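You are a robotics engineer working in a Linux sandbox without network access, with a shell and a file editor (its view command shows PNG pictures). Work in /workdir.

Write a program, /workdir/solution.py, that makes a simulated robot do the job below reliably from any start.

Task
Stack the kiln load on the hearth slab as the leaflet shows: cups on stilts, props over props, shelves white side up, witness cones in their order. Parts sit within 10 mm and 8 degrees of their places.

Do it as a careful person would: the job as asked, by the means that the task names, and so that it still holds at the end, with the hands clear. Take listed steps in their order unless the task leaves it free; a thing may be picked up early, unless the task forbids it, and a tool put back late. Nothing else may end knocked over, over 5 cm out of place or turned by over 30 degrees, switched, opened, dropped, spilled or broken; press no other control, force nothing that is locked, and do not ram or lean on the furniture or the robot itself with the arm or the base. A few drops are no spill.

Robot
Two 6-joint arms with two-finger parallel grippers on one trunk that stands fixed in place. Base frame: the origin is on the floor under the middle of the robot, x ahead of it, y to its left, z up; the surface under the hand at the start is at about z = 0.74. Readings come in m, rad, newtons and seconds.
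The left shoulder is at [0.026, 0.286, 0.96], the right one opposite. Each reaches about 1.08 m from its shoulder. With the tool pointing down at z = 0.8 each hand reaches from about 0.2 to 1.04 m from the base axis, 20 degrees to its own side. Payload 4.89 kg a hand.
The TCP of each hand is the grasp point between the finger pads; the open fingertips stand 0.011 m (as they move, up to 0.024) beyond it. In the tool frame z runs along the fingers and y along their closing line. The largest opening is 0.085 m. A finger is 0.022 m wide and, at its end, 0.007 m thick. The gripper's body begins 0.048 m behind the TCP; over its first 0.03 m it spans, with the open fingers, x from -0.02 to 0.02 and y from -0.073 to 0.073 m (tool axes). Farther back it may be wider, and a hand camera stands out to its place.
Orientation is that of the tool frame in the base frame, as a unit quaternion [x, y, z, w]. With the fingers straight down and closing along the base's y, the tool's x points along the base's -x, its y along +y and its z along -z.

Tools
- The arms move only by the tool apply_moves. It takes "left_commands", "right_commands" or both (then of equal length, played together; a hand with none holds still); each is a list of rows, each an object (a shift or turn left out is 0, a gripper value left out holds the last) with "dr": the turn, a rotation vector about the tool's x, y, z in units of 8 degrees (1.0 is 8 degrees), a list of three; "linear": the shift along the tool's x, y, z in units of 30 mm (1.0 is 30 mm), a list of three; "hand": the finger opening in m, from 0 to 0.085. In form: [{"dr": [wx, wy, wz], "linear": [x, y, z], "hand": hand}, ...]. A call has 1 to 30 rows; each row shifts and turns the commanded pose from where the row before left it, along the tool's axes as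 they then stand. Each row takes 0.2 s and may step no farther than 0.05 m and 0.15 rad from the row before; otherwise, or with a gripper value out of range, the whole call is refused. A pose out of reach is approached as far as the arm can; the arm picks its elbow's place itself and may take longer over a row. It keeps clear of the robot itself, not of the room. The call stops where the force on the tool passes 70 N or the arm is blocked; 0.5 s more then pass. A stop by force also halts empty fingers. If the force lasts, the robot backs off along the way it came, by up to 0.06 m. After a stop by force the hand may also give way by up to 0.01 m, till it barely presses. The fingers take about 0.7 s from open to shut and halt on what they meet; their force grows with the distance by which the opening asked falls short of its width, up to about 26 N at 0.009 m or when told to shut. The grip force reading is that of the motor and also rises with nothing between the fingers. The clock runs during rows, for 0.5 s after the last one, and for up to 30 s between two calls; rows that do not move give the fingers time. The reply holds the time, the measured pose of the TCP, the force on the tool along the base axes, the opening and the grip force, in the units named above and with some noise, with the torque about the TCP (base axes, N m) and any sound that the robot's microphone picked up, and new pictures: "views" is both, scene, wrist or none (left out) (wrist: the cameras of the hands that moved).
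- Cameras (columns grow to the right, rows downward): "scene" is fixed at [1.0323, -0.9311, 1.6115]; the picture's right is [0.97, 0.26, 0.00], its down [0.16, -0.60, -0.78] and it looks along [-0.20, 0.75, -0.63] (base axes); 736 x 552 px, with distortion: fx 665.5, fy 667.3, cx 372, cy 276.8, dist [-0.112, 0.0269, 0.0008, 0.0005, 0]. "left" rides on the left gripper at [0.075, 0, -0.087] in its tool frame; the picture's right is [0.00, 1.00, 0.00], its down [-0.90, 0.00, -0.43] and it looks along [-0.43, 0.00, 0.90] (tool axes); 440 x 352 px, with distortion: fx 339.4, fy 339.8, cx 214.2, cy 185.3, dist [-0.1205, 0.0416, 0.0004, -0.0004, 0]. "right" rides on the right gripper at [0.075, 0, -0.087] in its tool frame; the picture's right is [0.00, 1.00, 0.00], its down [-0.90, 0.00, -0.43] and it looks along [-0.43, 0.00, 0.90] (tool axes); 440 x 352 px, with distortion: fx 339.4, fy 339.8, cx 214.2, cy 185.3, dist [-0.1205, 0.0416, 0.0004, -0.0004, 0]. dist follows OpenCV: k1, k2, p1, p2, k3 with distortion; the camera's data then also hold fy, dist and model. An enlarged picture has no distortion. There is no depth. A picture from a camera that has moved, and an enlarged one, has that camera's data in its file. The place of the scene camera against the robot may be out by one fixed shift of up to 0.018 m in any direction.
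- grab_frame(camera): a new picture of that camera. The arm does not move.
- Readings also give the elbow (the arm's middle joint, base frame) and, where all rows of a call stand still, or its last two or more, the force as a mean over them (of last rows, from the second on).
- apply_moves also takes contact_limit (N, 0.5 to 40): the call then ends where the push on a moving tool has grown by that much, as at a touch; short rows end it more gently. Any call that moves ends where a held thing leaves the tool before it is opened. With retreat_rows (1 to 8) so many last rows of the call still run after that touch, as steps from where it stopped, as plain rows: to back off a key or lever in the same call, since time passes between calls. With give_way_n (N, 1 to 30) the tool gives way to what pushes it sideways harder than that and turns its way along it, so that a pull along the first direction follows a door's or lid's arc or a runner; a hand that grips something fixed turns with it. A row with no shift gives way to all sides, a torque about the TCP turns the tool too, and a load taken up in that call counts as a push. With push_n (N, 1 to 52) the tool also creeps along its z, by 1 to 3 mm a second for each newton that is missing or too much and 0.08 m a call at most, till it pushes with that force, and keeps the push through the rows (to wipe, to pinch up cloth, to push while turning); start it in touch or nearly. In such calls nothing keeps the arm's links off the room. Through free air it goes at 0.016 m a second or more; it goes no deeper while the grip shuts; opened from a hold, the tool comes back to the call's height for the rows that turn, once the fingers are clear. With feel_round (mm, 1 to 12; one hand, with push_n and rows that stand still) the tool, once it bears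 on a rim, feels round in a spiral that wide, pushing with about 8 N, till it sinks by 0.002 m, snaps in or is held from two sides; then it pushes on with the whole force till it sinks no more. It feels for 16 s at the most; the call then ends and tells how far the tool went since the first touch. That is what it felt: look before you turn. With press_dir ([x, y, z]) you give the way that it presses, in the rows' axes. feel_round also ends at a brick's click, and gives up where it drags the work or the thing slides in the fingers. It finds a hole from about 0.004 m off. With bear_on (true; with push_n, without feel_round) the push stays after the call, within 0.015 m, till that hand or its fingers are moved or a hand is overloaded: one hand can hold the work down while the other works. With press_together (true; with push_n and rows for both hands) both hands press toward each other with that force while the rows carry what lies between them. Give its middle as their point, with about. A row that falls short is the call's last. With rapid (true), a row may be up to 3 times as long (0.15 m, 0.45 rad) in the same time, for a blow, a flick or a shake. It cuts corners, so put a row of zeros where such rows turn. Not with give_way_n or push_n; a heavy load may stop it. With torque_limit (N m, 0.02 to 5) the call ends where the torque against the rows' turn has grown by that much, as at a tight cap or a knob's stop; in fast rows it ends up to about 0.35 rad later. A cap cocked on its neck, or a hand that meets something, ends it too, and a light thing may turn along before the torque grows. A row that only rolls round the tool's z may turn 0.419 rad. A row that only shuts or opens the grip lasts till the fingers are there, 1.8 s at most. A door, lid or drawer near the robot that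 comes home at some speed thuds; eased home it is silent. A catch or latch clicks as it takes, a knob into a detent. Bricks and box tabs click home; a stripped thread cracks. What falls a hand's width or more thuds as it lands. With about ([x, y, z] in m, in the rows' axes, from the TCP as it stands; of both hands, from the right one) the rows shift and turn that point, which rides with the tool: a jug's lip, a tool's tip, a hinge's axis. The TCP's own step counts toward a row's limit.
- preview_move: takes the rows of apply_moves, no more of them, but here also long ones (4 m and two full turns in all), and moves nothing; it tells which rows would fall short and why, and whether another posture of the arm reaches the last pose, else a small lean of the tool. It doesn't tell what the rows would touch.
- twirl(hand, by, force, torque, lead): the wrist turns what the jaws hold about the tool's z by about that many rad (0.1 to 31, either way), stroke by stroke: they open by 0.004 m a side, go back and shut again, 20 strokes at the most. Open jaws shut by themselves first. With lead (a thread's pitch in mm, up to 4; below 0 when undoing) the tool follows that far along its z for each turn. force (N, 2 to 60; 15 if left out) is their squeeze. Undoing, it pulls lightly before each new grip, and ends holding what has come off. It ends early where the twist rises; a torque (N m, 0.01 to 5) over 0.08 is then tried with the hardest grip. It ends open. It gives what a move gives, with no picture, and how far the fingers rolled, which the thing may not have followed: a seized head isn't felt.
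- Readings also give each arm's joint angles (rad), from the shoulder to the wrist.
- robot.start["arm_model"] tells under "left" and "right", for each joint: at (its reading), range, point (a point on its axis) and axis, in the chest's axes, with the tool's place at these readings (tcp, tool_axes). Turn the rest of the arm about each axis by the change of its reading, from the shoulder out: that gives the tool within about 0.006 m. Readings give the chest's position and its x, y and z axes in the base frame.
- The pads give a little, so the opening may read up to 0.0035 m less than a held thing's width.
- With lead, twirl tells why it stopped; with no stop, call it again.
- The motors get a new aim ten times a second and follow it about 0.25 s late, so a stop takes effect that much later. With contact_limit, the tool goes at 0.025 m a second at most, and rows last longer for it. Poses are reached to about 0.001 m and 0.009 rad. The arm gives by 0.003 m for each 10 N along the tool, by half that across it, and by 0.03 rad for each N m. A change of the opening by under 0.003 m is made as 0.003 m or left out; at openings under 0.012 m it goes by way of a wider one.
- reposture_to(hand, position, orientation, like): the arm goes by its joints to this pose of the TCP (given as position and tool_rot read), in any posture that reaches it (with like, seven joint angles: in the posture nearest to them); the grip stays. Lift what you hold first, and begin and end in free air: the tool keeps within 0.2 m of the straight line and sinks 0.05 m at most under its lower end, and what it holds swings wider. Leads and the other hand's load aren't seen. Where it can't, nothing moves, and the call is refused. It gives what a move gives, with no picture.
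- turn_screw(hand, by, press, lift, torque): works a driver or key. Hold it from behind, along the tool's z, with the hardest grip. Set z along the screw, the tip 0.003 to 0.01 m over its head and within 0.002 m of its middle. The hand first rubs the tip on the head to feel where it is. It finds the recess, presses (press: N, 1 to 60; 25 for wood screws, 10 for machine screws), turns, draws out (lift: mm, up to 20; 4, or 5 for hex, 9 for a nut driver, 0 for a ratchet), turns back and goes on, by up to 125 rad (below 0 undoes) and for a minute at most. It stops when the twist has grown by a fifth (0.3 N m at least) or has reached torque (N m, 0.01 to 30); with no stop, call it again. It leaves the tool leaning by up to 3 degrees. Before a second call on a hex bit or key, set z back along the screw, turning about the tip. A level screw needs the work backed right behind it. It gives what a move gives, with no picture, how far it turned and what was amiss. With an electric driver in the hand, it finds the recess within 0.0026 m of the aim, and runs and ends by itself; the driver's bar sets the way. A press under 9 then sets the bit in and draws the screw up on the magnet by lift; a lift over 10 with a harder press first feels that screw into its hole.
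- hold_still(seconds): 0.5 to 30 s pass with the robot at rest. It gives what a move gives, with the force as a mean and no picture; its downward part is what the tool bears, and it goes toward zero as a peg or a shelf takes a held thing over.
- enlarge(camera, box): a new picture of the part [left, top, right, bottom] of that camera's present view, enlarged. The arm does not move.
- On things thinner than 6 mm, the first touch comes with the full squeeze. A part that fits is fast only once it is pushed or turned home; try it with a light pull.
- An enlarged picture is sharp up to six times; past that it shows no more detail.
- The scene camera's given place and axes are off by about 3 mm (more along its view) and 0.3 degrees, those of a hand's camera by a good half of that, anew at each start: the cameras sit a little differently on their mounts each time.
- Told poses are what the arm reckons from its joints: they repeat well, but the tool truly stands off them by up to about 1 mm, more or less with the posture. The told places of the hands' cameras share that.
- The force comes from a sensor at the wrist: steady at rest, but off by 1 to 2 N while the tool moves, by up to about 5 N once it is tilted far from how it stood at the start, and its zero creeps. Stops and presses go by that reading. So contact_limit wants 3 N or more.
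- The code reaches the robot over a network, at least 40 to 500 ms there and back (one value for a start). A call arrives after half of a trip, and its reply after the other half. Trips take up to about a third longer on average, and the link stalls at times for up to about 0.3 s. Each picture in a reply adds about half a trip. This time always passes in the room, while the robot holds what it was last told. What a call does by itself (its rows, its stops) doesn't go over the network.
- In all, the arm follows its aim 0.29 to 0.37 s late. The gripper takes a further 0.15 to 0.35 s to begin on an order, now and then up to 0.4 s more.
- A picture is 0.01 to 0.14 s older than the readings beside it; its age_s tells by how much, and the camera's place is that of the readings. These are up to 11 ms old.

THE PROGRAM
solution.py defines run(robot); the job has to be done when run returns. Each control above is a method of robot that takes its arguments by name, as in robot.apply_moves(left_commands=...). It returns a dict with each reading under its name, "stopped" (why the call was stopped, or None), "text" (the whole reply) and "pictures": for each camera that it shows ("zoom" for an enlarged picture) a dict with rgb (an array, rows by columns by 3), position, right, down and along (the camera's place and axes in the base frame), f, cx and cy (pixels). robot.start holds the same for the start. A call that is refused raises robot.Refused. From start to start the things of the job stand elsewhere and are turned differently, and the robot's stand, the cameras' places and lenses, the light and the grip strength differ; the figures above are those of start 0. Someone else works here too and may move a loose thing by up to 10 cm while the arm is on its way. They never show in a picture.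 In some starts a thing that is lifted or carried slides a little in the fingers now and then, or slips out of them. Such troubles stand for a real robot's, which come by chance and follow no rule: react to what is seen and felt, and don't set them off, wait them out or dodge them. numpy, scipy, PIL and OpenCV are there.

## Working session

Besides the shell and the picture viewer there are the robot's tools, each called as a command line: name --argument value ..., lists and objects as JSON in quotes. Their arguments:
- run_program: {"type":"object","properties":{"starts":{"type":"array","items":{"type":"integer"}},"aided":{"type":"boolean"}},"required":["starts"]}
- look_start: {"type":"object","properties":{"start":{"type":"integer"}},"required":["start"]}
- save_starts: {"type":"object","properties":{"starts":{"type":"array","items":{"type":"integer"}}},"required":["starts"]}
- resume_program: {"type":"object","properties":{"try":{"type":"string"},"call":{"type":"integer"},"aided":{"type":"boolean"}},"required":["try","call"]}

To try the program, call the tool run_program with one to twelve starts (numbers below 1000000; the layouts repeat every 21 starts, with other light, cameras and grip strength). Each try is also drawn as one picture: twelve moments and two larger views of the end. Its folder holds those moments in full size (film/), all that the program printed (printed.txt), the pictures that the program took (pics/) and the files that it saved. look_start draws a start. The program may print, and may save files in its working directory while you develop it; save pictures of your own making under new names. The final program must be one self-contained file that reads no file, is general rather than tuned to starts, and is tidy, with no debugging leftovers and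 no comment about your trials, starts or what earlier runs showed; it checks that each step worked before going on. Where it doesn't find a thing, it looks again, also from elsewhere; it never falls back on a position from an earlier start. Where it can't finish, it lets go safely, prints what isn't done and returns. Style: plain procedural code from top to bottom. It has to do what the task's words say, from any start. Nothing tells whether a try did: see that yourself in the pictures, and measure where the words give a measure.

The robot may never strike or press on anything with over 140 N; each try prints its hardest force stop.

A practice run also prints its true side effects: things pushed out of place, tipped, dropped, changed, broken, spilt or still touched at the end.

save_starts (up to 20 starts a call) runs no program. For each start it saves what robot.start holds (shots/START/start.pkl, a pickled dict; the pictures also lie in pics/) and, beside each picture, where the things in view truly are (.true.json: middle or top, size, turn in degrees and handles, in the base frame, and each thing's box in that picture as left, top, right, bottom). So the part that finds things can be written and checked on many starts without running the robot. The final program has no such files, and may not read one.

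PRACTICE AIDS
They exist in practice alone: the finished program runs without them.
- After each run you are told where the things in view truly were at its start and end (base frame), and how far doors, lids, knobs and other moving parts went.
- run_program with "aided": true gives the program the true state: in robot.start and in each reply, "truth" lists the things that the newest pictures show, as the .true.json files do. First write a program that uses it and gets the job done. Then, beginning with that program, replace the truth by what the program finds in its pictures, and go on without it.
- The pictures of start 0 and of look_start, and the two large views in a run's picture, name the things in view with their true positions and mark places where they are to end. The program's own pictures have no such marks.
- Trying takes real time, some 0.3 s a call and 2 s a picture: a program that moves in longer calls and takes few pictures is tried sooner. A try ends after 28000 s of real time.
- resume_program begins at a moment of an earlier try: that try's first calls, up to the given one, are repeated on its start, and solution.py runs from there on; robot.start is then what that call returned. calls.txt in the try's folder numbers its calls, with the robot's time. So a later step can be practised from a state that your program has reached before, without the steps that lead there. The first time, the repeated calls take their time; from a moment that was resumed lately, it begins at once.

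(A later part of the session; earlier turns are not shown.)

```bash
cd /workdir; cat src/g_do.py
```

```text
# ---------------------------------------------------------------- measuring from close by

IN_HAND = np.array([0.001, 0.0007, 0.001, 0.003, 0.06, 0.003])
LOOSE_IN_HAND = np.array([0.002, 0.001, 0.002, 0.08, 0.1, 0.08])
SHELF_IN_HAND = np.array([0.01, 0.002, 0.01, 0.05, 0.15, 0.05])
ON_SHELF = np.array([0.003, 0.003, 0.0005, 0.0, 0.0, 0.05])
ON_RIM = np.array([0.004, 0.004, 0.0, 0.05, 0.05, 0.05])


def look_closely(hand, name, sure=0.4):
    """Measures where a thing in front of the hand's camera stands. Tells whether it is there."""
    p, R, quality, _ = measured(name, [picture_of(hand)])
    if kind(name) in ('cone', 'stilt', 'holder') and quality > 0.3:
        zoom = enlarged(hand, carried(p, R, form_of(name)['rough']))
        p, R, quality, _ = settled(name, p, R, [zoom], screens(name), 0.001, upright(R), KNOWN)
    print('  look %.2f' % quality, (p - state['places'][name][0]) * 1000, np.degrees(turn_vector(R @ state['places'][name][1].T)))  #D
    if quality > sure:
        note_place(name, p, R)
    return quality > sure


def fit_in_fingers(name, p, R, picture):
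    """The fit of a held thing that should have this pose, but may have slid down or out along the fingers."""
    tool, picture = picture['tool'][1], dict(picture, free=picture['inside'])

    def tried(at, axes, slack):
        at, axes, quality, _ = fit(form_of(name), KINDS[name][1], at, axes, [picture], slack, (), 0.0015, tool)
        return quality - 0.3 * np.linalg.norm(turn_vector(axes @ R.T)), at, axes

    fast = tried(p, R, IN_HAND)
    if fast[0] > 0.75:
        return fast
    ways = [-UP] + [tool @ about(1, swerve) @ UP for swerve in (0, -0.3, 0.3, -0.7, 0.7)]
    fits = [tried(p + slide * way, R, IN_HAND) for slide, way in product(np.arange(0.003, 0.04, 0.003), ways)]
    fits.sort(key=lambda option: -option[0])
    fits += [tried(*tried(at, axes, LOOSE_IN_HAND)[1:], LOOSE_IN_HAND) for _, at, axes in fits[:5]]
    slid = max(fits, key=lambda option: option[0])
    across = np.linalg.norm(np.cross(slid[1] - p, unit(p - picture['eye'])))
    return slid if slid[0] > 1.2 * fast[0] + 0.08 and across > 0.001 + 0.25 * np.linalg.norm(slid[1] - p) else fast


def fit_held_shelf(p, R, tool, pictures):
    """The fit of a held shelf that should have this pose, but may have slid or swung between the fingers, or have
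    its white side down. It may sag too, which is left out: the props will lift it again."""
    sag = turn_matrix(0.1 * unit(np.cross(UP, p - tool[0])))
    guesses = [(p, R), (tool[0] + sag @ (p - tool[0]), sag @ R)]
    at, axes, quality, _ = fit_shelf(guesses, 0.042, pictures, SHELF_IN_HAND, (), tool[1])
    level = joined(p, R, (at - p) @ R * [1, 1, 0], about(2, heading(axes[:, 0] @ R)))
    return quality, *white_side_out(*level, pictures, ())


def look_at_held(hand):
    """Measures whether the thing has slid or turned in the fingers."""
    name, *grip = state['held'][hand]
    tool = pose(hand)
    p, R = joined(*tool, *grip)
    if name in SHELVES:
        quality, at, axes = fit_held_shelf(p, R, tool, view(other(hand), p, 0.36, 55, -10, ()))
    else:
        quality, at, axes = fit_in_fingers(name, p, R, picture_of(hand))
    slid = np.linalg.norm(at - p) > 0.003 or np.linalg.norm(turn_vector(axes @ R.T)) > 0.06
    print('  held %.2f' % quality, slid, (at - p) @ tool[1] * 1000, np.degrees(turn_vector(axes @ R.T)) @ tool[1], 'open %.1f' % (1000 * opening(hand)))  #D
    if quality > 0.4 and (slid or name in SHELVES):
        state['held'][hand] = (name, *joined(*inverted(*tool), at, axes))


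# ---------------------------------------------------------------- taking

def set_grip(hand, width):
    return send(hand, [{'hand': float(np.clip(width, 0, WIDEST))}] + [{}] * 4)


def grips(hand, name, R):
    """Whether the fingers stand as they do round a thing that has these axes in the tool's frame."""
    return 0.0015 - GRIPS[kind(name)][3] < opening(hand) - grip_width(name, R.T) < 0.003


def approach(plan):
    """Goes to where the hand sees the thing from close by, and gives the plan for where it truly stands."""
    name, hand = plan['name'], plan['hand']
    park(other(hand))
    for _ in range(3):
        travel(hand, backed_off(hand, plan['stance'], plan['back'], 0.07, plan['width']), plan['width'], views='wrist')
        if not look_closely(hand, name):
            forget(name)
            raise RuntimeError('the %s is not where it was' % name)
        earlier = plan
        plan = cramped_plan(name, plan) if 'trial' in plan else best_plan(name, plan['goal'], state['places'], hand)
        if plan['blockers'] or plan['cost'] == np.inf:
            raise RuntimeError('the way to the %s is not free' % name)
        if all(np.abs(a - b).max() < limit for a, b, limit in zip(plan['stance'], earlier['stance'], (0.012, 0.15))):
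            break
    else:
        travel(hand, backed_off(hand, plan['stance'], plan['back'], 0.07, plan['width']), plan['width'])
    return plan


def take(plan):
    name, hand, (p, R, _) = plan['name'], plan['hand'], plan['stance']
    shift_to(hand, p + 0.05 * plan['back'], R, views='wrist')
    at, _, quality, _ = measured(name, [picture_of(hand)])
    print('  again %.2f' % quality, 1000 * (at - state['places'][name][0]))  #D
    if quality < 0.25 or np.linalg.norm(at - state['places'][name][0]) > (0.01 if name in SHELVES else 0.005):
        forget(name)
        raise RuntimeError('the %s has moved' % name)
    if lies_flat(name, state['places'][name]):
        shift_to(hand, p + 0.004 * UP, R, 0.005, contact_limit=8)
        send(hand, downward(hand, 7), contact_limit=3)
        print('  touch', 1000 * (pose(hand)[0] - p), reading(hand, 'force'))  #D
    else:
        shift_to(hand, p, R, 0.005, contact_limit=8)
    missed_by = (p - pose(hand)[0]) @ R * [1, 0, 1]
    set_grip(hand, grip_width(name, plan['grasp'][1]) - GRIPS[kind(name)][3])
    at, axes = inverted(*plan['grasp'])
    print('  grip %.1f %.1f' % (1000 * opening(hand), reading(hand, 'grip_force')), (pose(hand)[0] - p) @ R * 1000)  #D
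    if not grips(hand, name, axes):
        set_grip(hand, plan['width'])
        raise RuntimeError('the fingers missed the ' + name)
    state['held'][hand] = (name, at + missed_by, axes)
    places = state['places']
    state['riders'] = {part: joined(*inverted(*places[name]), *places.pop(part)) for part in seated_in(name, places)}
    forget(name)
    if 'trial' in plan:
        shift_to(hand, p + 0.006 * UP, R, 0.003)
        shift_to(hand, p + 0.006 * UP + 0.055 * plan['back'], R, 0.005)
        back_off(hand, plan['back'], 0.04)
    else:
        back_off(hand, UP, 0.02)


# ---------------------------------------------------------------- setting down

HOVER = 0.032
# A cone's way into its socket: its lean toward one corner (degrees), that corner's shift outward, and its depth.
WAY_IN = np.array([[16, -0.0035, -0.003], [16, -0.0035, 0.0013], [16, -0.0025, 0.002], [16, 0.0011, 0.0022],
                   [6, 0.0011, 0.0025], [0, 0.0007, 0.003], [0, 0.0007, 0.007]])
# How far that tends to push the holder, in its own frame.
CONES_PUSH = np.array([0.002, 0.0, 0.0])


def stance_for(hand, goal):
    """The best pose of the tool that puts the held thing at the goal, or None where there is no room for any.
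    A shelf can be put nowhere else, so it may go a few millimetres aside."""
    name, *grip = state['held'][hand]
    folds = form_of(name)['folds'] or 36
    grasp = joined(0, about(2, 2 * np.pi * np.arange(folds) / folds), *inverted(*grip))
    near = surroundings(hand, name, state['places'])
    for aside in [0.0, *ring(0.002, 0, 8), *ring(0.004, 0, 8)] if name in SHELVES else [0.0]:
        p, R, flipped, cost, blocked = stances(hand, name, (goal[0] + aside, goal[1]), grasp, *near, 0.001,
                                               is_socket(name, goal))
        cost = np.where(blocked.any(-1), np.inf, cost + 0.4 * np.linalg.norm(R - pose(hand)[1], axis=(1, 2)))
        if cost.min() < np.inf:
            return p[cost.argmin()], R[cost.argmin()], flipped
    return None


def resting_place(hand):
    """A free place on the table for the held thing."""
    name = state['held'][hand][0]
    for lying, spot in product((False, True), islice(free_spots(pose(hand)[0]), 12)):
        for place in rests(name, spot, lying):
            if stance_for(hand, place):
                return place
    raise RuntimeError('there is no room to put the %s down' % name)


def downward(hand, millimetres):
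    return [{'linear': list(pose(hand)[1].T @ -UP / 30)}] * millimetres


def touch_down(hand, p, R):
    """Lowers the tool through that pose till the held thing touches. Gives how far above the pose that was."""
    shift_to(hand, p + max(HOVER, pose(hand)[0][2] - p[2]) * UP, R)
    if not straight(hand, p + 0.004 * UP, R, 0.004, contact_limit=6)['stopped']:
        send(hand, downward(hand, 10), contact_limit=3)
    still_holding(hand)
    return pose(hand)[0][2] - p[2]


def has_lost(hand):
    name, _, R = state['held'][hand]
    return not grips(hand, name, R)


def still_holding(hand):
    if has_lost(hand):
        raise RuntimeError('the %s has left the fingers' % state['held'][hand][0])


def sight_on_rim(hand):
    """Measures the holder and the held cone, which rests on it, in one picture. Gives the tool's pose that has
    the cone's foot in the mouth of its socket."""
    name, *grip = state['held'][hand]
    tool, top = pose(hand), form_of('holder')['height']
    p, R = joined(*tool, *grip)
    holder = state['places']['holder']
    zoom = enlarged(hand, np.r_[carried(p, R, form_of(name)['rough']), carried(*holder, oblong(0.043, 0.0135, top))])
    fits = [fit(form_of('holder'), 'terracotta', holder[0] + offset, holder[1], [zoom], ON_SHELF,
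                screens('holder'), 0.002) for offset in [0.0, *ring(0.001, 0, 4)]]
    *holder, sure, _ = max(fits, key=lambda option: option[2])
    p[2] = holder[0][2] + top
    p, R, quality, _ = fit(form_of(name), KINDS[name][1], p, R, [dict(zoom, free=zoom['inside'])], ON_RIM, (), 0.002)
    socket = joined(*holder, np.r_[np.subtract(LOAD[name], LOAD['holder'])[:2], top], np.eye(3))
    turns = socket[1] @ about(2, np.radians([0, 120, 240]))
    turn = turns[np.einsum('nij,ij->n', turns, R).argmax()] @ R.T
    print('   rim %.2f %.2f' % (sure, quality), 'holder', (holder[0] - state['places']['holder'][0]) * 1000, 'cone', (p - joined(*tool, *grip)[0]) * 1000, 'to go', (socket[0] - p) * 1000, np.degrees(turn_vector(turn)))  #D
    if min(sure, quality) < 0.3:
        raise RuntimeError('the %s does not show over its socket' % name)
    note_place('holder', np.r_[holder[0][:2], state['places']['holder'][0][2]], holder[1])
    state['held'][hand] = (name, *joined(*inverted(*tool), p, R))
    return socket[0] + turn @ (tool[0] - p), turn @ tool[1]


def lead_in(hand, p, R):
    """From the tool's pose at the socket's mouth: leans the cone, dips one corner in, draws that into the socket's
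    corner, rights the cone and lowers it till the fingers are just over the holder. Tells whether it went freely."""
    foot, axes = joined(p, R, *state['held'][hand][1:])
    fingers = carried(p, R, np.concatenate(finger_ends(opening(hand))))
    deepest = np.clip(fingers[:, 2].min() - foot[2] - 0.0025, 0.003, 0.007)
    ways = []
    for corner in carried(foot, axes, ring(CONE_FOOT, 0, 3)):
        out = unit(corner - foot)
        turns = turn_matrix(np.radians(WAY_IN[:, :1]) * np.cross(UP, out))
        points = corner + WAY_IN[:, 1:2] * out - np.minimum(WAY_IN[:, 2:], deepest) * UP + turns @ (p - corner)
        q, ok = inverse(hand, points[3], turns[3] @ R)
        gap = ok * arm_gap(hand, q, gripper_balls(opening(hand)), obstacles(hand))
        ways.append((gap, list(zip(points, turns @ R))))
    way = max(ways, key=lambda option: option[0])[1]
    print('   ways', np.array([w[0] for w in ways]) * 1000, 'deepest %.1f' % (1000 * deepest))  #D
    lifted = (pose(hand)[0] + 0.004 * UP, pose(hand)[1])
    checked(send(hand, rows_between(*pose(hand), *lifted, 0.002) + rows_between(*lifted, *way[0], 0.002, 0.05)))
    print('   start', (pose(hand)[0] - way[0][0]) * 1000)  #D
    rows = [row for a, b in zip([pose(hand)] + way[1:], way[1:]) for row in rows_between(*a, *b, 0.0015, 0.035)]
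    stopped = send(hand, rows, contact_limit=4)['stopped']
    print('   end', len(rows), (pose(hand)[0] - way[-1][0]) * 1000, reading(hand, 'force'))  #D
    return not stopped or pose(hand)[0][2] < way[-1][0][2] + 0.001


def insert(hand, p, R):
    """Sets a cone on the rim beside its socket, measures it there, and leads it in."""
    p = p + SOCKET_DEPTH * UP
    for _ in range(3):
        shift_to(hand, p + HOVER * UP, R, views='wrist')
        on_holder = joined(*inverted(*state['places']['holder']), p, R)
        if not look_closely(hand, 'holder'):
            forget('holder')
            raise RuntimeError('the holder is not where it was')
        p, R = joined(*state['places']['holder'], *on_holder)
        high = touch_down(hand, p + 0.0035 * unit(R[:, 0] * [1, 1, 0]), R)
        print('   level %.1f' % (1000 * high))  #D
        if not -0.0045 < high < 0.008:
            raise RuntimeError('the cone did not meet the holder')
        p, R = sight_on_rim(hand)
        if lead_in(hand, p, R):
            return still_holding(hand)
        shift_to(hand, pose(hand)[0] + 0.015 * UP, step=0.004)
    raise RuntimeError('the cone does not go into its socket')


def let_go(hand, goal):
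    """Opens the fingers round a thing that rests at about that pose, and draws them back."""
    name, *grip = state['held'].pop(hand)
    p, R = joined(*pose(hand), *grip)
    place = state['places'][name] = (np.r_[p[:2], goal[0][2]], about(2, heading(R[:, 0])) if upright(goal[1]) else R)
    state['places'].update({part: joined(*place, *seat) for part, seat in state['riders'].items()})
    set_grip(hand, grip_width(name, grip[1].T) + SPARE)
    back_off(hand, -pose(hand)[1][:, 2], 0.06, views='wrist')


def nipped(name):
    """Whether a held thing is a cone that lay flat. It would spring out of the fingers if it were pressed down."""
    return lies_flat(name, state['lost'][name])


def set_down(hand, goal):
    name = state['held'][hand][0]
    if name == 'holder' and not state['riders']:
        goal = joined(*goal, -CONES_PUSH, np.eye(3))
    for looks in range(4):
        stance = stance_for(hand, goal)
        if stance is None:
            raise RuntimeError('the hand has no room to set the %s down' % name)
        if looks and np.abs(stance[1] - pose(hand)[1]).max() < 0.2:
            break
        travel(hand, backed_off(hand, stance, UP, HOVER), views=None if name in SHELVES else 'wrist')
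        look_at_held(hand)
    if is_socket(name, goal):
        insert(hand, *stance[:2])
    elif nipped(name):
        shift_to(hand, stance[0] + 0.005 * UP, stance[1])
        send(hand, downward(hand, 4), contact_limit=3)
    else:
        high = touch_down(hand, *stance[:2])
        print('  down %.1f' % (high * 1000), (pose(hand)[0] - stance[0])[:2] * 1000, reading(hand, 'force'))  #D
        if goal[0][2] > TABLE + 0.02 and not -0.005 < high < 0.008:
            raise RuntimeError('the %s did not come to rest where it should' % name)
    let_go(hand, goal)
    if is_socket(name, goal):
        look_closely(hand, 'holder')
    if not look_closely(other(hand) if name in SHELVES else hand, name):
        forget(name)
        raise RuntimeError('the %s does not stand where it was set down' % name)
    print('  off', (state['places'][name][0] - goal[0]) @ goal[1] * 1000, np.degrees(heading((goal[1].T @ state['places'][name][1])[:, 0])).round(1))  #D


# ---------------------------------------------------------------- the job

def get_clear():
    """After a trouble: notes what has left the fingers, and takes both hands off whatever may be near them."""
    for hand in HANDS:
        if hand in state['held'] and has_lost(hand):
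            name, *grip = state['held'].pop(hand)
            state['lost'].update(dict.fromkeys([name, *state['riders']], joined(*pose(hand), *grip)))
        for zones, way in (([], UP if hand in state['held'] else -pose(hand)[1][:, 2]), (unsafe_zones(), UP)):
            state['unknown'] = zones
            if arm_gap(hand, joints(hand), hand_balls(hand), obstacles(hand)) < 0.015:
                back_off(hand, way, 0.02)


def advance(name, setbacks):
    """One move toward the step that sets this part in its place."""
    if state['held']:
        state['unknown'] = []
        (hand, (part, *_)), = state['held'].items()
        goal = goal_of(name, state['places'])
        direct = part == name and (setbacks < 3 or name in SHELVES) and not nipped(name) and stance_for(hand, goal)
        set_down(hand, goal if direct else resting_place(hand))
    elif unseen():
        take_stock()
        if unseen():
            raise RuntimeError('the %s was not found' % unseen()[0])
        return
    else:
        plan = next_plan(name)
        print(plan['name'], plan['hand'], '%.1f' % plan['cost'], 'tilt %.0f' % np.degrees(np.arccos(-plan['stance'][1][2, 2] * 0.99999)), 'aside' if not plan['goal'] or plan['goal'][0][2] < 0.75 else '', plan.get('gaps', ''))  #D
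        try:
            plan = approach(plan)
            take(plan)
        except RuntimeError:
            state['shunned'][plan['hand']].append(plan['stance'][:2])
            raise
        set_down(plan['hand'], plan['goal'] or resting_place(plan['hand']))
    if in_place(name, state['places']) and (not to_do() or to_do()[0] in SHELVES):
        take_stock()


def attempt(action, *arguments):
    """Runs an action, and tells whether it went through."""
    try:
        action(*arguments)
        return True
    except Exception as trouble:
        print('Trouble:', trouble)
        if not isinstance(trouble, RuntimeError): print('CRASH', traceback.format_exc())  #D
        return False


def put_aside(hand):
    set_down(hand, resting_place(hand))


def put_back(hand):
    """Takes the held thing back over the place that it came from."""
    name, *grip = state['held'][hand]
    p, R = joined(*state['lost'][name], *inverted(*grip))
    travel(hand, backed_off(hand, (p, R, False), UP, 0.03))


def lower_and_open(hand):
    straight(hand, pose(hand)[0] * [1, 1, 0] + TABLE * UP, step=0.004, contact_limit=4)
    del state['held'][hand]
    set_grip(hand, opening(hand) + SPARE)
    back_off(hand, -pose(hand)[1][:, 2], 0.06)


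def finish():
    """Lets go of whatever is still held, and takes the hands away."""
    for hand in HANDS:
        for action in (put_aside, put_back, lower_and_open):
            if hand in state['held']:
                attempt(action, hand)
        attempt(park, hand)
    print('Not done: ' + ', '.join(to_do()) if to_do() else 'The load is stacked.')


def stack():
    setbacks, moves = dict.fromkeys(LOAD, 0), 0
    while to_do() and moves < 70 and max(setbacks.values()) < 8:
        name, moves = to_do()[0], moves + 1
        if not attempt(advance, name, setbacks[name]):
            setbacks[name] += 1
            attempt(get_clear)


def run(robot):
    state.update({'robot': robot, 'places': {}, 'held': {}, 'clutter': [], 'unknown': [], 'grey': {}, 'lens': {},
                  'shunned': {hand: [] for hand in HANDS},
                  'mount': {hand: np.zeros(6) for hand in HANDS}, 'table end': 0.2, 'lost': {}, 'riders': {}})
    noted(robot.start)
    attempt(leave_shelving)
    if any(attempt(get_to_know) for _ in range(3)):
        stack()
    finish()
```

```bash
cd /workdir; cat src/e_plan.py
```

```text
# ---------------------------------------------------------------- planning

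# The leaflet's steps in their order: each part's place on the slab (the slab's frame, from its underside).
LOAD = {
    'first stilt': (*STILT_SPOTS[0], 0.03), 'second stilt': (*STILT_SPOTS[1], 0.03),
    'blue cup': (*STILT_SPOTS[0], 0.043), 'green cup': (*STILT_SPOTS[1], 0.043),
    'first tall prop': (*PROP_SPOTS[0], 0.03), 'second tall prop': (*PROP_SPOTS[1], 0.03),
    'third tall prop': (*PROP_SPOTS[2], 0.03),
    'first shelf': (0, 0, 0.095), 'holder': (0, -0.0115, 0.104),
    'yellow cone': (-0.027, -0.0115, 0.107), 'pink cone': (0, -0.0115, 0.107), 'purple cone': (0.027, -0.0115, 0.107),
    'first short prop': (*PROP_SPOTS[0], 0.104), 'second short prop': (*PROP_SPOTS[1], 0.104),
    'third short prop': (*PROP_SPOTS[2], 0.104),
    'second shelf': (0, 0, 0.154), 'dish': (0, -0.01, 0.163),
}
# Parts that go by where another part truly stands.
SEATS = {'blue cup': 'first stilt', 'green cup': 'second stilt',
         'yellow cone': 'holder', 'pink cone': 'holder', 'purple cone': 'holder'}
# How each kind is held: its width, the heights of the fingers' lowest corner and of their contact,
# how far the grip is told to shut past the width, and the degrees between the turns that suit it.
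GRIPS = {
    'stilt': (0.034, 0.0025, 0.006, 0.009, 10), 'cup': (0.0494, 0.014, 0.031, 0.006, 10),
    'tall prop': (0.026, 0.028, 0.046, 0.01, 10), 'short prop': (0.026, 0.015, 0.033, 0.01, 10),
    'holder': (0.027, 0.003, 0.007, 0.01, 180), 'cone': (0.0145, 0.005, 0.008, 0.0105, 10),
    'dish': (0.0584, 0.005, 0.019, 0.007, 10), 'shelf': (0.009, 0, 0, 0.009, 90),
}
HIGHER = {'tall prop': [0.017], 'short prop': [0.012], 'cup': [0.012], 'cone': [0.007]}
LEEWAY = {'shelf': 0.006, 'holder': 0.006, 'dish': 0.006}
SPARE = 0.014
AWKWARD = 4.0
TUCKED = np.array([0.3, -0.9, 2.0, 1.1, 1.57, 0.3])


def goal_of(name, places):
    seat = SEATS.get(name)
    if seat and in_place(seat, places):
        return joined(*places[seat], np.subtract(LOAD[name], LOAD[seat]), np.eye(3))
    return joined(*places['slab'], LOAD[name], np.eye(3))


def built_over(name, places):
    """Whether a later part stands on this shelf, or a later shelf lies over this part."""
    later = [part for part in list(LOAD)[list(LOAD).index(name) + 1:] if name in SHELVES or part in SHELVES]
    return any(places[part][0][2] > TABLE + 0.09 and upright(places[part][1]) for part in later if part in places)


def in_place(name, places):
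    """Whether a part is well in its place, or at least within the task's limits where it is built over."""
    if name not in places or 'slab' not in places:
        return False
    p, R = joined(*inverted(*goal_of(name, places)), *places[name])
    folds = form_of(name)['folds']
    twist = abs(wrap(heading(R[:, 0]), 2 * np.pi / folds)) if folds else 0.0
    off = np.linalg.norm(p) + (name == 'holder') * 0.015 * twist
    leeway, degrees = (0.009, 7.5) if built_over(name, places) else (LEEWAY.get(kind(name), 0.004), 6)
    return off < leeway and R[2, 2] > 0.997 and twist < np.radians(degrees)


def seated_in(name, places):
    return [part for part, seat in SEATS.items() if seat == name and part in places and np.linalg.norm(
        joined(*places[seat], np.subtract(LOAD[part], LOAD[seat]), np.eye(3))[0] - places[part][0]) < 0.006]


def to_do():
    return [name for name in LOAD if not in_place(name, state['places'])]


def grip_width(name, R):
    """How wide a thing is between the fingers, where the tool has these axes in its frame."""
    return form_of(name)['height'] if np.abs(R[..., 2, 1]).max() > 0.9 else GRIPS[kind(name)][0]


def joined(p, R, q, S):
    """The pose (q, S), given in the frame (p, R), in the base frame."""
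    return p + np.einsum('...ij,...j->...i', R, q), R @ S


def inverted(p, R):
    return -R.T @ p, R.T


def lies_flat(name, place):
    return kind(name) == 'cone' and abs(place[1][2, 2]) < 0.3


def grasps(name, place, goal):
    """Tool poses in a thing's frame and what they cost, by kind of grasp and by turn round the thing.

    A cone turns in the fingers unless it is held square; one that lies flat can only be nipped by its lower edges.
    A thing in an awkward spot may have to be taken higher up. A prop that is to be laid down is held by its ends.
    """
    width, low, contact, _, step = GRIPS[kind(name)]
    turns = about(2, np.radians(np.arange(0, 360, step)))
    found = []
    if kind(name) == 'shelf':
        for aside, skew, depth, side in product(np.arange(-4, 5) * 0.012, np.radians(np.arange(-60, 61, 10)),
                                                (0.012, 0.005, -0.002), (-1, 1)):
            R = pointing(np.pi / 2 + skew, np.pi / 2) @ about(2, side * np.pi / 2)
            found.append(([aside, -0.08, width / 2] + min(depth, 0.04 - 0.02 * np.tan(abs(skew))) * R[:, 2], R,
                          (aside / 0.03) ** 2 + skew ** 2 + 50 * (0.012 - depth)))
    elif not upright(goal[1]):
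        length = form_of(name)['height']
        for aside, side, depth in product((0.0, -0.005, 0.005, -0.01, 0.01), (-1, 1), (0.005, 0.0)):
            R = pointing(0.0, np.pi / 2) @ about(2, side * np.pi / 2)
            tip = np.array([depth, aside, length / 2])
            found.append((tip - fingertip(length) * R[:, 2], R, 100 * (abs(aside) + 0.005 - depth)))
    elif lies_flat(name, place):
        for tilt in np.radians([35, -35, 45, -45, 55, -55, -65]):
            R, depth = pointing(0.0, tilt), 0.0038 - 0.011 * np.cos(tilt)
            tip = [np.sign(tilt) * depth, 0, 0.003 + 0.011 * np.sin(abs(tilt))]
            found.append((tip - fingertip(width) * R[:, 2], R, 0.0))
    else:
        awkward = place[0][2] > TABLE + 0.002 or not upright(place[1]) or goal[0][2] <= TABLE
        rises = [0.0] + (HIGHER.get(kind(name), []) if awkward else [])
        for rise, tilt in product(rises, np.radians([0, 12, -12, 24, -24, 35, -35, 45, -45, 55, -55, -65, -75, -82])):
            R, height = pointing(0.0, tilt), low + rise + 0.011 * np.sin(abs(tilt))
            past = np.clip((contact - height) * np.tan(abs(tilt)), min(0.008, 0.013 * abs(tilt)), 0.014)
            for depth, risk in [(past, 0.0), (0.003, 1.0)][:1 + (abs(tilt) > 0.7)]:
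                found.append(([np.sign(tilt) * depth, 0, height] - fingertip(width) * R[:, 2], R,
                              0.8 * tilt ** 2 + risk + 100 * rise))
    p, R, cost = (np.array(column) for column in zip(*found))
    p, R = joined(0, turns, p[:, None], R[:, None])
    cost = cost[:, None] + np.zeros(len(turns))
    if kind(name) == 'cone':
        reach = turns[..., 1] @ ring(CONE_FOOT, 0, 3).T
        p += (reach.max(1) + reach.min(1))[:, None] / 2 * turns[..., 1]
        skew = np.ptp(reach, axis=1) - 1.5 * CONE_FOOT
        cost += np.where(is_socket(name, goal) & (skew > 0.0001), np.inf, 300 * skew)
    if lies_flat(name, place):
        cost[:, np.abs((place[1] @ turns)[:, 2, 1]) > 0.09] = np.inf
    return p, R, cost


def held_balls(name, p, R):
    """Small balls all through a thing that has this pose in the tool frame."""
    body = body_of(name, np.zeros(3), np.eye(3))
    points = np.array(list(product(*(np.linspace(-h, h, int(h / 0.01) + 2) for h in body['half']))))
    if body['round']:
        points[:, :2] /= np.maximum(1, np.hypot(*points[:, :2].T) / body['half'][0])[:, None]
    return np.c_[carried(p, R, points + body['centre']), np.full(len(points), 0.001)]


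def strain(q):
    """What it costs to pass through joint angles near those at which the arm moves badly."""
    near = np.stack([0.6 - q[..., 2], 0.55 - np.abs(q[..., 4]), np.abs(q[..., 5]) - 2.6, np.abs(q[..., 4]) - 2.5])
    return 6 * (np.maximum(near, 0) ** 2).max(-1).sum(0)


def surroundings(hand, name, places):
    """The bodies round a thing that a hand is to move, and which of them are small parts not yet in their places."""
    along = seated_in(name, places) if name == 'holder' and name in places else []
    bodies = room() + other_arm(hand, TUCKED) + state['clutter'] + thing_bodies([name] + along, places)
    loose = [part for part in LOAD if part not in SHELVES and not in_place(part, places)]
    return bodies, np.array([body.get('name') in loose for body in bodies])


def is_socket(name, goal):
    return kind(name) == 'cone' and goal[0][2] > TABLE + 0.05


def stances(hand, name, place, grasp, bodies, loose, clearance, in_socket=False):
    """For grasps of a thing at a place: the tool's poses, whether its wrist is flipped, what it costs to come along
    the fingers and to leave upward, and which of the bodies are in the way. Only loose things may be."""
    flipped = kind(name) == 'shelf' and place[1][2, 2] > 0.7
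    p, R = joined(*place, *grasp)
    lift = (0.008 if lies_flat(name, place) else 0.004) * UP
    shifts = [lift, lift - 0.03 * R[..., 2], -0.07 * R[..., 2], 0.025 * UP, 0.05 * UP]
    q, ok = inverse(hand, np.stack([p + in_socket * 0.006 * UP + shift for shift in shifts], -2),
                    R[..., None, :, :], flipped)
    ok = ok.all(-1)
    least = np.zeros(ok.shape + (len(bodies),))
    if ok.any():
        tool = gripper_balls(grip_width(name, grasp[1]) + SPARE)
        least[ok] = gaps(*arm_balls(hand, q[ok], tool), bodies, 0.02).min(-2)
    cost = strain(q) + 2 * ((1 - np.maximum(least, clearance) / 0.02) ** 2).sum(-1)
    cost += in_socket * 6 * (0.15 - R[..., 2, 0]) ** 2
    for at, axes in state['shunned'][hand]:
        cost += 4 * (np.linalg.norm(p - at, axis=-1) < 0.13) * (np.linalg.norm(R - axes, axis=(-1, -2)) < 0.5)
    if kind(name) == 'shelf':
        cost += (np.sum(np.cross(p + 0.008 * R[..., 2] - place[0], UP) * R[..., 1], -1) / 0.02) ** 2
    blocked = least < clearance
    cost = np.where(ok & ~(blocked & ~loose).any(-1), cost + 3 * blocked.sum(-1), np.inf)
    return p, R, flipped, cost, blocked


def best_plan(name, goal, places, hand_there=None):
    """The cheapest way to take a thing from its place to the goal, by either hand or by one that is already there.

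    A plan names the loose things that would have to be moved out of its way.
    """
    at, axes = places[name]
    p, R, cost = grasps(name, places[name], goal)
    ends = [(at, axes)] + ([turned_over(name, at, axes)] if 'prop' in name and not upright(axes) else [])
    turns = p.shape[1]
    period = max(1, turns // (form_of(name)['folds'] or turns))
    alike = (np.arange(turns)[:, None] - np.arange(turns)) % period == 0
    best, clearance = {'cost': np.inf, 'blockers': []}, 0.003 if hand_there else 0.005
    for hand, place in product([hand_there] if hand_there else HANDS, ends):
        extra = 0.8 * (hand == 'left')
        if best['cost'] < extra:
            continue
        bodies, loose = surroundings(hand, name, places)
        loose &= not hand_there
        tool, axes, flipped, taking, hits = stances(hand, name, place, (p, R), bodies, loose, clearance)
        leaving, more_hits = stances(hand, name, goal, (p, R), bodies, loose, clearance, is_socket(name, goal))[3:]
        if hand_there:
            taking += 0.5 * np.linalg.norm(axes - pose(hand)[1], axis=(-1, -2))
        total = np.where(alike, extra + (cost + taking)[:, :, None] + leaving[:, None], np.inf)
        k, i, j = np.unravel_index(total.argmin(), total.shape)
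        if total[k, i, j] < best['cost']:
            filled = held_balls(name, *goal)
            in_the_way = hits[k, i] | more_hits[k, j] | loose & (gaps(filled[:, :3], filled[:, 3], bodies) < 0.002)
            best = {'cost': total[k, i, j], 'name': name, 'goal': goal, 'hand': hand, 'grasp': (p[k, i], R[k, i]),
                    'stance': (tool[k, i], axes[k, i], flipped), 'back': -axes[k, i, :, 2],
                    'width': grip_width(name, R) + SPARE,
                    'blockers': [bodies[n]['name'] for n in np.flatnonzero(in_the_way)]}
    return best


def cramped_plan(name, earlier=None):
    """A plan to draw a round thing out of a cramped corner, found by trial or by improving on an earlier one.

    The trials vary the fingers' heading and tilt, how high and how far in their tips are, and the heading and tilt
    of the way in. The thing may stand off the middle till the fingers shut.
    """
    (width, lowest), place = GRIPS[kind(name)][:2], state['places'][name]
    low = np.array([0.0, -1.4, lowest + 0.011, 0.002, -0.55, -0.4])
    high = np.array([1.6, 1.4, max(form_of(name)['height'] - 0.013, low[2]), 0.012, 0.55, 0.0])
    best = {'cost': np.inf, 'blockers': []}
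    for hand, flipped, aside in [earlier['how']] if earlier else product(HANDS, (False, True), (0.0, 0.009)):
        bodies, loose = surroundings(hand, name, state['places'])
        spread = width + 0.01 + 2 * aside
        x = earlier['trial'][None] if earlier else chance.uniform(low, high, (2500, len(low)))
        for scatter in (0.1, 0.1, 0.07, 0.05, 0.03, 0.02, 0.02, 0.01, 0.005, 0.0)[5 * bool(earlier):]:
            R = pointing(x[:, 0] + np.pi * (x[:, 1] < 0), x[:, 1])
            ahead, left = np.moveaxis(about(2, x[:, 0]), -1, 0)[:2]
            p = place[0] + x[:, 2:3] * UP + x[:, 3:4] * ahead - fingertip(width) * R[..., 2]
            back = -pointing(x[:, 0] + x[:, 4], np.abs(x[:, 1]) + x[:, 5])[..., 2]
            way = [d * back for d in (0, 0.01, 0.02, 0.04, 0.07, 0.11)] + [d * back + 0.006 * UP for d in (0, 0.055)]
            q, ok = inverse(hand, np.stack(way, 1) + (p + aside * left)[:, None], R[:, None], flipped)
            ok = ok.all(1)
            if not ok.any():
                break
            least = np.zeros((len(x), len(bodies) + 1))
            balls = arm_balls(hand, q[ok], gripper_balls(spread))
            least[ok] = gaps(*balls, bodies + [body_of(name, *place)], 0.02).min(1)
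            nearness = np.where(least > 0, np.exp(-np.abs(least) / 0.005), 1 - least / 0.005)
            firm = np.where(loose, np.minimum(nearness[:, :-1], 0.3), nearness[:, :-1])
            cost = np.where(ok, strain(q) + 4 * firm[:, 1:].sum(1) + nearness[:, 0] + nearness[:, -1] ** 2
                            + 60 * (0.012 - x[:, 3] + aside) + 0.7 * flipped, np.inf)
            order = np.argsort(cost)[:10]
            k = order[0]
            if cost[k] < best['cost'] and least[k, :-1][~loose].min() > -0.001:
                best = {'cost': cost[k], 'name': name, 'goal': None, 'hand': hand, 'back': back[k], 'width': spread,
                        'grasp': joined(*inverted(*place), p[k], R[k]),
                        'stance': (p[k] + aside * left[k], R[k], flipped), 'how': (hand, flipped, aside), 'trial': x[k],
                        'blockers': [bodies[n]['name'] for n in np.flatnonzero(loose & (least[k, :-1] < 0.006))]}
                best['gaps'] = {str((bodies + [{'name': 'self'}])[n].get('name', n)): round(float(1000 * least[k, n]), 1) for n in np.flatnonzero(least[k] < 0.015)}  #D
            x = np.repeat(x[order], 16, 0)
            x[1:] = np.clip(x[1:] + chance.normal(0, scatter, x[1:].shape) * (high - low), low, high)
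    return best


def free_spots(away_from):
    """Spots on the table with room round them, clear of the shelves' way to the slab and of that point."""
    spots = np.array(list(product(np.arange(0.26, 0.9, 0.02), np.arange(0.18, 0.56, 0.02), [TABLE]))) @ BENCH.T
    room_round = np.min([distance(body, spots + 0.008 * UP) for body in state['clutter'] + thing_bodies()], 0)
    far = np.linalg.norm((spots - away_from)[:, :2], axis=1)
    cost = (far - 40 * np.minimum(room_round, 0.09)
            + 10 * np.maximum(0.42 - np.linalg.norm(spots - state['places']['slab'][0], axis=1), 0))
    cost[(far < 0.06) | (room_round < 0.05)] = np.inf
    while np.isfinite(cost.min()):
        spot = spots[cost.argmin()]
        cost[np.linalg.norm(spots - spot, axis=1) < 0.07] = np.inf
        yield spot


def rests(name, spot, lying):
    """Poses for a thing at a spot on the table: standing, and for a prop that is lying, lying too."""
    form = form_of(name)
    turns = about(2, np.radians({0: [0], 3: [0, 40, 80]}.get(form['folds'], [0, 90, 180, 270])))
    laid = about(2, np.radians([15, 75, 135])) @ ON_EDGE if lying and 'prop' in name else []
    return [(spot, R) for R in turns] + [(spot + form['radius'] * UP - form['height'] / 2 * R[:, 2], R) for R in laid]


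def plan_aside(name):
    """A plan that takes a thing to a place on the table from which it can go on well, with the cost of both."""
    places, best = state['places'], {'cost': np.inf, 'blockers': []}
    for rank, spot in enumerate(islice(free_spots(places[name][0]), 10)):
        for place in rests(name, spot, not upright(places[name][1])):
            plan = best_plan(name, place, places)
            if plan['cost'] < best['cost']:
                later = places_at_turn(name) | {name: place}
                plan['cost'] += best_plan(name, goal_of(name, later), later)['cost'] + 0.3 * rank
                best = min(best, plan, key=lambda option: option['cost'])
        if best['cost'] < AWKWARD + rank or rank == 2 and best['cost'] == np.inf:
            break
    if best['cost'] > AWKWARD + 1 and form_of(name)['height'] > 0.02 and upright(places[name][1]):
        return min(best, cramped_plan(name), key=lambda option: option['cost'])
    return best


def places_at_turn(name):
    """Where things will be when it is this part's turn."""
    later = dict(state['places'])
    for earlier in list(LOAD)[:list(LOAD).index(name)]:
        if not in_place(earlier, later):
            later[earlier] = goal_of(earlier, later)
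    return later


def next_plan(name):
    """The next move toward this step: the part to its place, or first that part or another to a handier one.

    Before a shelf goes on, parts that would be awkward to take beside it are moved too.
    """
    plan = None
    for part in to_do()[::-1] if name == SHELVES[0] else [name]:
        if part == name or part not in SHELVES:
            later = places_at_turn(part)
            plan = best_plan(part, goal_of(part, later), later)
            aside = plan_aside(part) if part not in SHELVES and plan['cost'] > AWKWARD else plan
            if aside['cost'] + 2 < plan['cost']:
                plan = aside
                break
    for _ in range(3):
        if plan['blockers']:
            plan = plan_aside(plan['blockers'][0])
    if plan['blockers'] or not np.isfinite(plan['cost']):
        forget(name)
        raise RuntimeError('no hand can get at the ' + name)
    return plan
```

```bash
cd /workdir; cat src/a_arm.py
```

```text
from itertools import islice, product

import cv2
import numpy as np
from scipy.spatial.transform import Rotation

UP = np.array([0.0, 0.0, 1.0])
TABLE = 0.74
HANDS = ('right', 'left')

# Everything that the program knows while it runs.
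state = {}
chance = np.random.default_rng(0)


# ---------------------------------------------------------------- geometry

def unit(v):
    v = np.asarray(v, float)
    return v / np.linalg.norm(v, axis=-1, keepdims=True)


def about(axis, angle):
    """Rotation matrices about the x, y or z axis (0, 1, 2)."""
    angle = np.asarray(angle, float)
    i, j = (axis + 1) % 3, (axis + 2) % 3
    R = np.zeros(angle.shape + (3, 3))
    R[..., axis, axis] = 1
    R[..., i, i] = R[..., j, j] = np.cos(angle)
    R[..., j, i], R[..., i, j] = np.sin(angle), -np.sin(angle)
    return R


def turn_vector(R):
    return Rotation.from_matrix(R).as_rotvec()


def turn_matrix(v):
    return Rotation.from_rotvec(v).as_matrix()


def heading(v):
    return np.arctan2(v[..., 1], v[..., 0])


def wrap(angle, period=2 * np.pi):
    return (angle + period / 2) % period - period / 2


def pointing(yaw, tilt=0.0):
    """The tool with a level closing line, tilted from straight down toward the heading yaw."""
    return about(2, yaw) @ about(1, np.pi - np.asarray(tilt))


def carried(p, R, points):
    """Points of a frame (or of each of many frames) in the base frame."""
    return np.asarray(p)[..., None, :] + points @ np.swapaxes(R, -1, -2)


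# ---------------------------------------------------------------- the arms

SHOULDER = np.array([0.06, -0.42, 0.96])
UPPER_ARM, FOREARM, SIDE_STEP, WRIST, HAND_LENGTH = 0.425, 0.392, 0.134, 0.100, 0.242
JOINT_RANGE = np.array([[-2.9, 2.9], [-1.6, 1.9], [0.2, 2.7], [-1.08, 4.68], [-2.88, 2.88], [-2.98, 2.98]])
CAMERA_PLACE = np.array([0.075, 0.0, -0.087])
CAMERA_LEAN = np.radians(25.4)
WIDEST = 0.085
FRAME, BORDER = np.array([440, 352]), 20


def mirror(hand):
    return np.array([1.0, 1.0 if hand == 'right' else -1.0, 1.0])


def inverse(hand, p, R, flipped=False):
    """Joint angles for tool poses, and whether each is in reach. The left arm mirrors the right."""
    m = mirror(hand)
    x, z = R[..., 0] * m, R[..., 2] * m
    w = p * m - HAND_LENGTH * z - SHOULDER
    pan = heading(w) - np.arcsin(np.clip(SIDE_STEP / np.hypot(w[..., 0], w[..., 1]), -1, 1))
    x, z, w = (np.einsum('...ji,...j->...i', about(2, pan), v) for v in (x, z, w))
    side = np.where(flipped, -1.0, 1.0)
    bend = side * np.arccos(np.clip(z[..., 1], -1, 1))
    pitch = np.arctan2(-side * z[..., 0], -side * z[..., 2])
    c, s = np.cos(pitch), np.sin(pitch)
    roll = np.arctan2(np.sin(bend) * x[..., 1] + np.cos(bend) * (s * x[..., 0] + c * x[..., 2]),
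                      s * x[..., 2] - c * x[..., 0])
    out, up = w[..., 0] - WRIST * c, w[..., 2] + WRIST * s
    elbow = np.arccos(np.clip((out ** 2 + up ** 2 - UPPER_ARM ** 2 - FOREARM ** 2)
                              / (2 * UPPER_ARM * FOREARM), -1, 1))
    lift = np.arctan2(out, up) - np.arctan2(FOREARM * np.sin(elbow), UPPER_ARM + FOREARM * np.cos(elbow))
    wrist = wrap(lift + elbow - pitch - 1.8) + 1.8
    q = np.stack([pan, lift, elbow, wrist, bend, roll], -1)
    in_range = ((q >= JOINT_RANGE[:, 0]) & (q <= JOINT_RANGE[:, 1])).all(-1)
    # Folded far back, the wrist would bring the fingers' linkage or the camera against the forearm.
    fold = np.minimum(2.88 - 0.32 * np.cos(side * roll - 1.15) ** 2, 2.38 + 0.45 * (side * roll + 0.72) ** 2)
    return q, in_range & (np.abs(bend) > 0.2) & (np.abs(bend) < fold)


def forward(hand, q):
    """Tool position and axes for joint angles, and balls (centres, radii) that cover the arm."""
    q = np.asarray(q, float)
    pan = about(2, q[..., 0])
    upper = pan @ about(1, q[..., 1])
    fore = upper @ about(1, q[..., 2])
    wrist = fore @ about(1, -q[..., 3])
    R = wrist @ about(0, -q[..., 4]) @ about(1, q[..., 5]) @ np.array([[-1, 0, 0], [0, 0, 1], [0, 1, 0.0]])
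    side = pan[..., 1]
    elbow = SHOULDER + UPPER_ARM * upper[..., 2]
    first = elbow + FOREARM * fore[..., 2]
    second = first + SIDE_STEP * side
    third = second + WRIST * wrist[..., 0]
    balls = [(elbow + d * side, 0.068) for d in (0.035, 0.09, 0.15)]
    balls += [(elbow + 0.138 * side - d * upper[..., 2], 0.06) for d in (0.1, 0.2)]
    balls += [(elbow + 0.007 * side + 0.03 * k * fore[..., 2], radius)
              for k, radius in enumerate([0.044, 0.05, 0.056, 0.061, 0.061] + [0.042] * 9, -1)]
    balls += [(elbow - 0.017 * side + d * fore[..., 2], 0.05) for d in (0.305, 0.335)]
    balls += [(first + d * side, 0.052) for d in (-0.025, 0.02, 0.07)]
    balls += [(second + d * wrist[..., 0], 0.05) for d in (-0.025, 0.015, 0.055)]
    m = mirror(hand)
    return ((third + HAND_LENGTH * R[..., 2]) * m, R * m[:, None] * m,
            np.stack([b[0] for b in balls], -2) * m, np.array([b[1] for b in balls]))


def fingertip(width):
    """How far the fingertips stand beyond the TCP at this opening."""
    return np.sqrt(0.0575 ** 2 - (width / 2 - 0.0055) ** 2) - 0.033


def gripper_balls(width):
    """Balls (x, y, z, radius; tool frame) that cover the hand. The first 42 are the fingers' ends."""
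    tip, half = fingertip(width), width / 2
    balls = []
    for s in (-1, 1):
        balls += [(x, s * (half + 0.0035), tip - d, 0.0035)
                  for x in (-0.0078, 0, 0.0078) for d in (0.0032, 0.011, 0.019, 0.027, 0.034)]
        balls += [(x, s * (half + 0.008), tip - d, 0.006) for x in (-0.004, 0.004) for d in (0.012, 0.022, 0.033)]
    for s in (-1, 1):
        inner, root = np.array([half + 0.008, tip - 0.045]), np.array([0.013, -0.0775])
        outer, crank = np.array([half + 0.024, tip - 0.051]), np.array([0.055 + 0.19 * half, -0.064 - 0.5 * half])
        for share in (0, 0.3, 0.6):
            y, z = inner + share * (root - inner)
            balls += [(x, s * y, z, 0.009) for x in (-0.011, 0.011)]
        for share in (0, 0.25, 0.5, 0.75, 1):
            y, z = outer + share * (crank - outer)
            balls += [(x, s * y, z, 0.008) for x in (-0.006, 0.006)]
        balls += [(0, s * 0.01, -0.068, 0.022), (0, s * 0.027, -0.088, 0.023)]
        balls += [(-0.044, s * 0.01, z, 0.018) for z in (-0.093, -0.115)]
    balls += [(0, 0, z, 0.044) for z in (-0.12, -0.145, -0.175)]
    balls += [(0, 0, z, 0.049) for z in (-0.205, -0.24, -0.272)]
    balls += [(0.08, 0, -0.102, 0.027), (0.05, 0, -0.118, 0.014)]
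    return np.array(balls)


# ---------------------------------------------------------------- keeping clear

def solid(centre, R, half, round_=False, margin=0.025):
    """A box, or a cylinder about its z, that the robot passes no nearer than the margin."""
    return {'centre': np.asarray(centre, float), 'R': R, 'half': np.asarray(half, float),
            'round': round_, 'margin': margin}


def distance(body, points):
    local = np.abs((points - body['centre']) @ body['R'])
    if body['round']:
        d = np.stack([np.hypot(local[..., 0], local[..., 1]), local[..., 2]], -1) - body['half'][1:]
    else:
        d = local - body['half']
    return np.sqrt((np.maximum(d, 0) ** 2).sum(-1)) + np.minimum(d.max(-1), 0)


def gaps(points, radii, bodies, enough=0.04):
    """For each set of balls, the smallest distance to each of the bodies (at most enough)."""
    least = np.full(points.shape[:-2] + (len(bodies),), enough)
    sets = points.reshape(-1, *points.shape[-2:])
    low, high = sets.min(0), sets.max(0)
    middle, spread = (low + high) / 2, np.linalg.norm(high - low, axis=-1) / 2 + radii
    for k, body in enumerate(bodies):
        near = distance(body, middle) - spread < enough
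        if near.any():
            least[..., k] = np.minimum(enough, (distance(body, points[..., near, :]) - radii[near]).min(-1))
    return least


def arm_balls(hand, q, tool):
    p, R, centres, radii = forward(hand, q)
    return np.concatenate([carried(p, R, tool[:, :3]), centres], -2), np.concatenate([tool[:, 3], radii])


def arm_gap(hand, q, tool, bodies):
    return gaps(*arm_balls(hand, q, tool), bodies).min(-1)


def other(hand):
    return HANDS[hand == HANDS[0]]


def other_arm(hand, q=None):
    """Coarse bodies for the arm that does not move."""
    ends = np.array([[0, y, z, 0.055] for y in (-0.035, 0.035) for z in (-0.02, -0.08)]
                    + [[0.05, 0, -0.1, 0.06]] + [[0, 0, z, 0.055] for z in (-0.15, -0.21, -0.27)])
    centres, radii = arm_balls(other(hand), joints(other(hand)) if q is None else q, ends)
    return [solid(c, np.eye(3), [r + 0.005] * 3, True) for c, r in zip(centres, radii)]


def between(a, b, step=0.012):
    """Joint angles on the way from a to b, about a step of the hand apart."""
    length = np.abs(b - a) @ [0.9, 0.9, 0.6, 0.3, 0.25, 0.12]
    return np.linspace(a, b, int(length / step) + 2)


def shifted(hand, q, shift):
    p, R = forward(hand, q)[:2]
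    return inverse(hand, p + shift, R, q[4] < 0)


def find_way(hand, start, goal, tool, bodies):
    """Joint angles to pass through: straight if that is free, else over the top or round.

    The way comes no nearer to a body than its margin, or than one of the way's ends already is.
    """
    ends = gaps(*arm_balls(hand, np.array([start, goal]), tool), bodies)
    if ends[1].min() <= 0:
        return None
    allowed = np.minimum([body['margin'] for body in bodies], ends.min(0) - 0.002)

    def free(a, b):
        return bool((gaps(*arm_balls(hand, between(a, b), tool), bodies) >= allowed).all())

    def detours(q):
        home = unit((SHOULDER * mirror(hand) - forward(hand, q)[0]) * [1, 1, 0])
        inward = mirror(hand) * [0, 1, 0]
        found = [(0.0, [])]
        for up, back, aside in ((0.03, 0, 0), (0.06, 0, 0), (0.1, 0, 0), (0.15, 0, 0), (0.22, 0, 0), (0.3, 0, 0),
                                (0.04, 0.05, 0), (0.1, 0.08, 0), (0, 0.1, 0), (0.03, 0.18, 0), (0.17, 0.15, 0),
                                (0.25, 0.25, 0), (0, 0, 0.06), (0.05, 0, 0.06), (0.12, 0, 0.08), (0.1, 0.1, 0.1)):
            via, ok = shifted(hand, q, up * UP + back * home + aside * inward)
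            if ok and np.abs(via - q).max() < 1.5 and free(q, via):
                found.append((up + back + aside, [via]))
        return found

    if free(start, goal):
        return [start, goal]
    outs, backs = detours(start), detours(goal)
    options = sorted(((a + b, [start] + out, back + [goal]) for a, out in outs for b, back in backs),
                     key=lambda option: option[0])
    for _, out, back in options[1:]:
        if free(out[-1], back[0]):
            return out + back
    for _ in range(300):
        _, out, back = options[chance.integers(len(options))]
        via = (out[-1] + back[0]) / 2 + chance.normal(0, 1, 6) * [0.2, 0.3, 0.3, 0.5, 0.3, 0.5]
        via = np.clip(via, JOINT_RANGE[:, 0], JOINT_RANGE[:, 1])
        if via[4] * goal[4] > 0.1 and free(out[-1], via) and free(via, back[0]):
            return out + [via] + back
    return None


# ---------------------------------------------------------------- moving

def noted(reply):
    state['reply'] = reply
    return reply


def reading(hand, name):
    return np.array(state['reply'][hand + '_' + name])


def pose(hand):
    return reading(hand, 'position'), Rotation.from_quat(reading(hand, 'tool_rot')).as_matrix()


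def joints(hand):
    return np.delete(reading(hand, 'joint angles'), 2)


def opening(hand):
    return float(np.clip(reading(hand, 'opening'), 0, WIDEST))


def rows_between(p, R, p1, R1, step=0.048, turn=0.145):
    w = turn_vector(R.T @ R1)
    n = int(max(np.linalg.norm(p1 - p) / step, np.linalg.norm(w) / turn)) + 1
    return [{'linear': list((R @ turn_matrix(w * i / n)).T @ (p1 - p) / n / 0.03),
             'dr': list(w / n / np.radians(8))} for i in range(n)]


def send(hand, rows, views=None, **options):
    """Plays the rows, in as many calls as it takes. A call that is stopped is the last."""
    for i in range(0, len(rows), 30):
        if views and i + 30 >= len(rows):
            options['views'] = views
        reply = noted(state['robot'].apply_moves(**{hand + '_commands': rows[i:i + 30]}, **options))
        if reply['stopped']:
            break
    return reply


def straight(hand, p, R=None, step=0.02, **options):
    now = pose(hand)
    return send(hand, rows_between(*now, p, now[1] if R is None else R, step), **options)


def follow(hand, way, pace=1.0, width=None, **options):
    """Moves through the joint angles of a way, easing into each corner."""
    rows, (p, R) = [], pose(hand)
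    for a, b in zip(way[:-1], way[1:]):
        points, axes = forward(hand, np.linspace(a, b, 21))[:2]
        length = 20 * np.linalg.norm(np.diff(points, axis=0), axis=1).max()
        turn = 20 * np.linalg.norm(turn_vector(np.swapaxes(axes[:-1], 1, 2) @ axes[1:]), axis=1).max()
        n = int(max(length / 0.044, turn / 0.135, np.abs(b - a).max() / 0.2) / pace) + 1
        shares = np.r_[0.35, np.arange(1, n), n - 0.35, n] / n if n > 1 else np.array([0.5, 1.0])
        for p1, R1 in zip(*forward(hand, a + shares[:, None] * (b - a))[:2]):
            rows += rows_between(p, R, p1, R1)
            p, R = p1, R1
    if width is not None:
        rows[0]['hand'] = width
    return send(hand, rows, **options)
```

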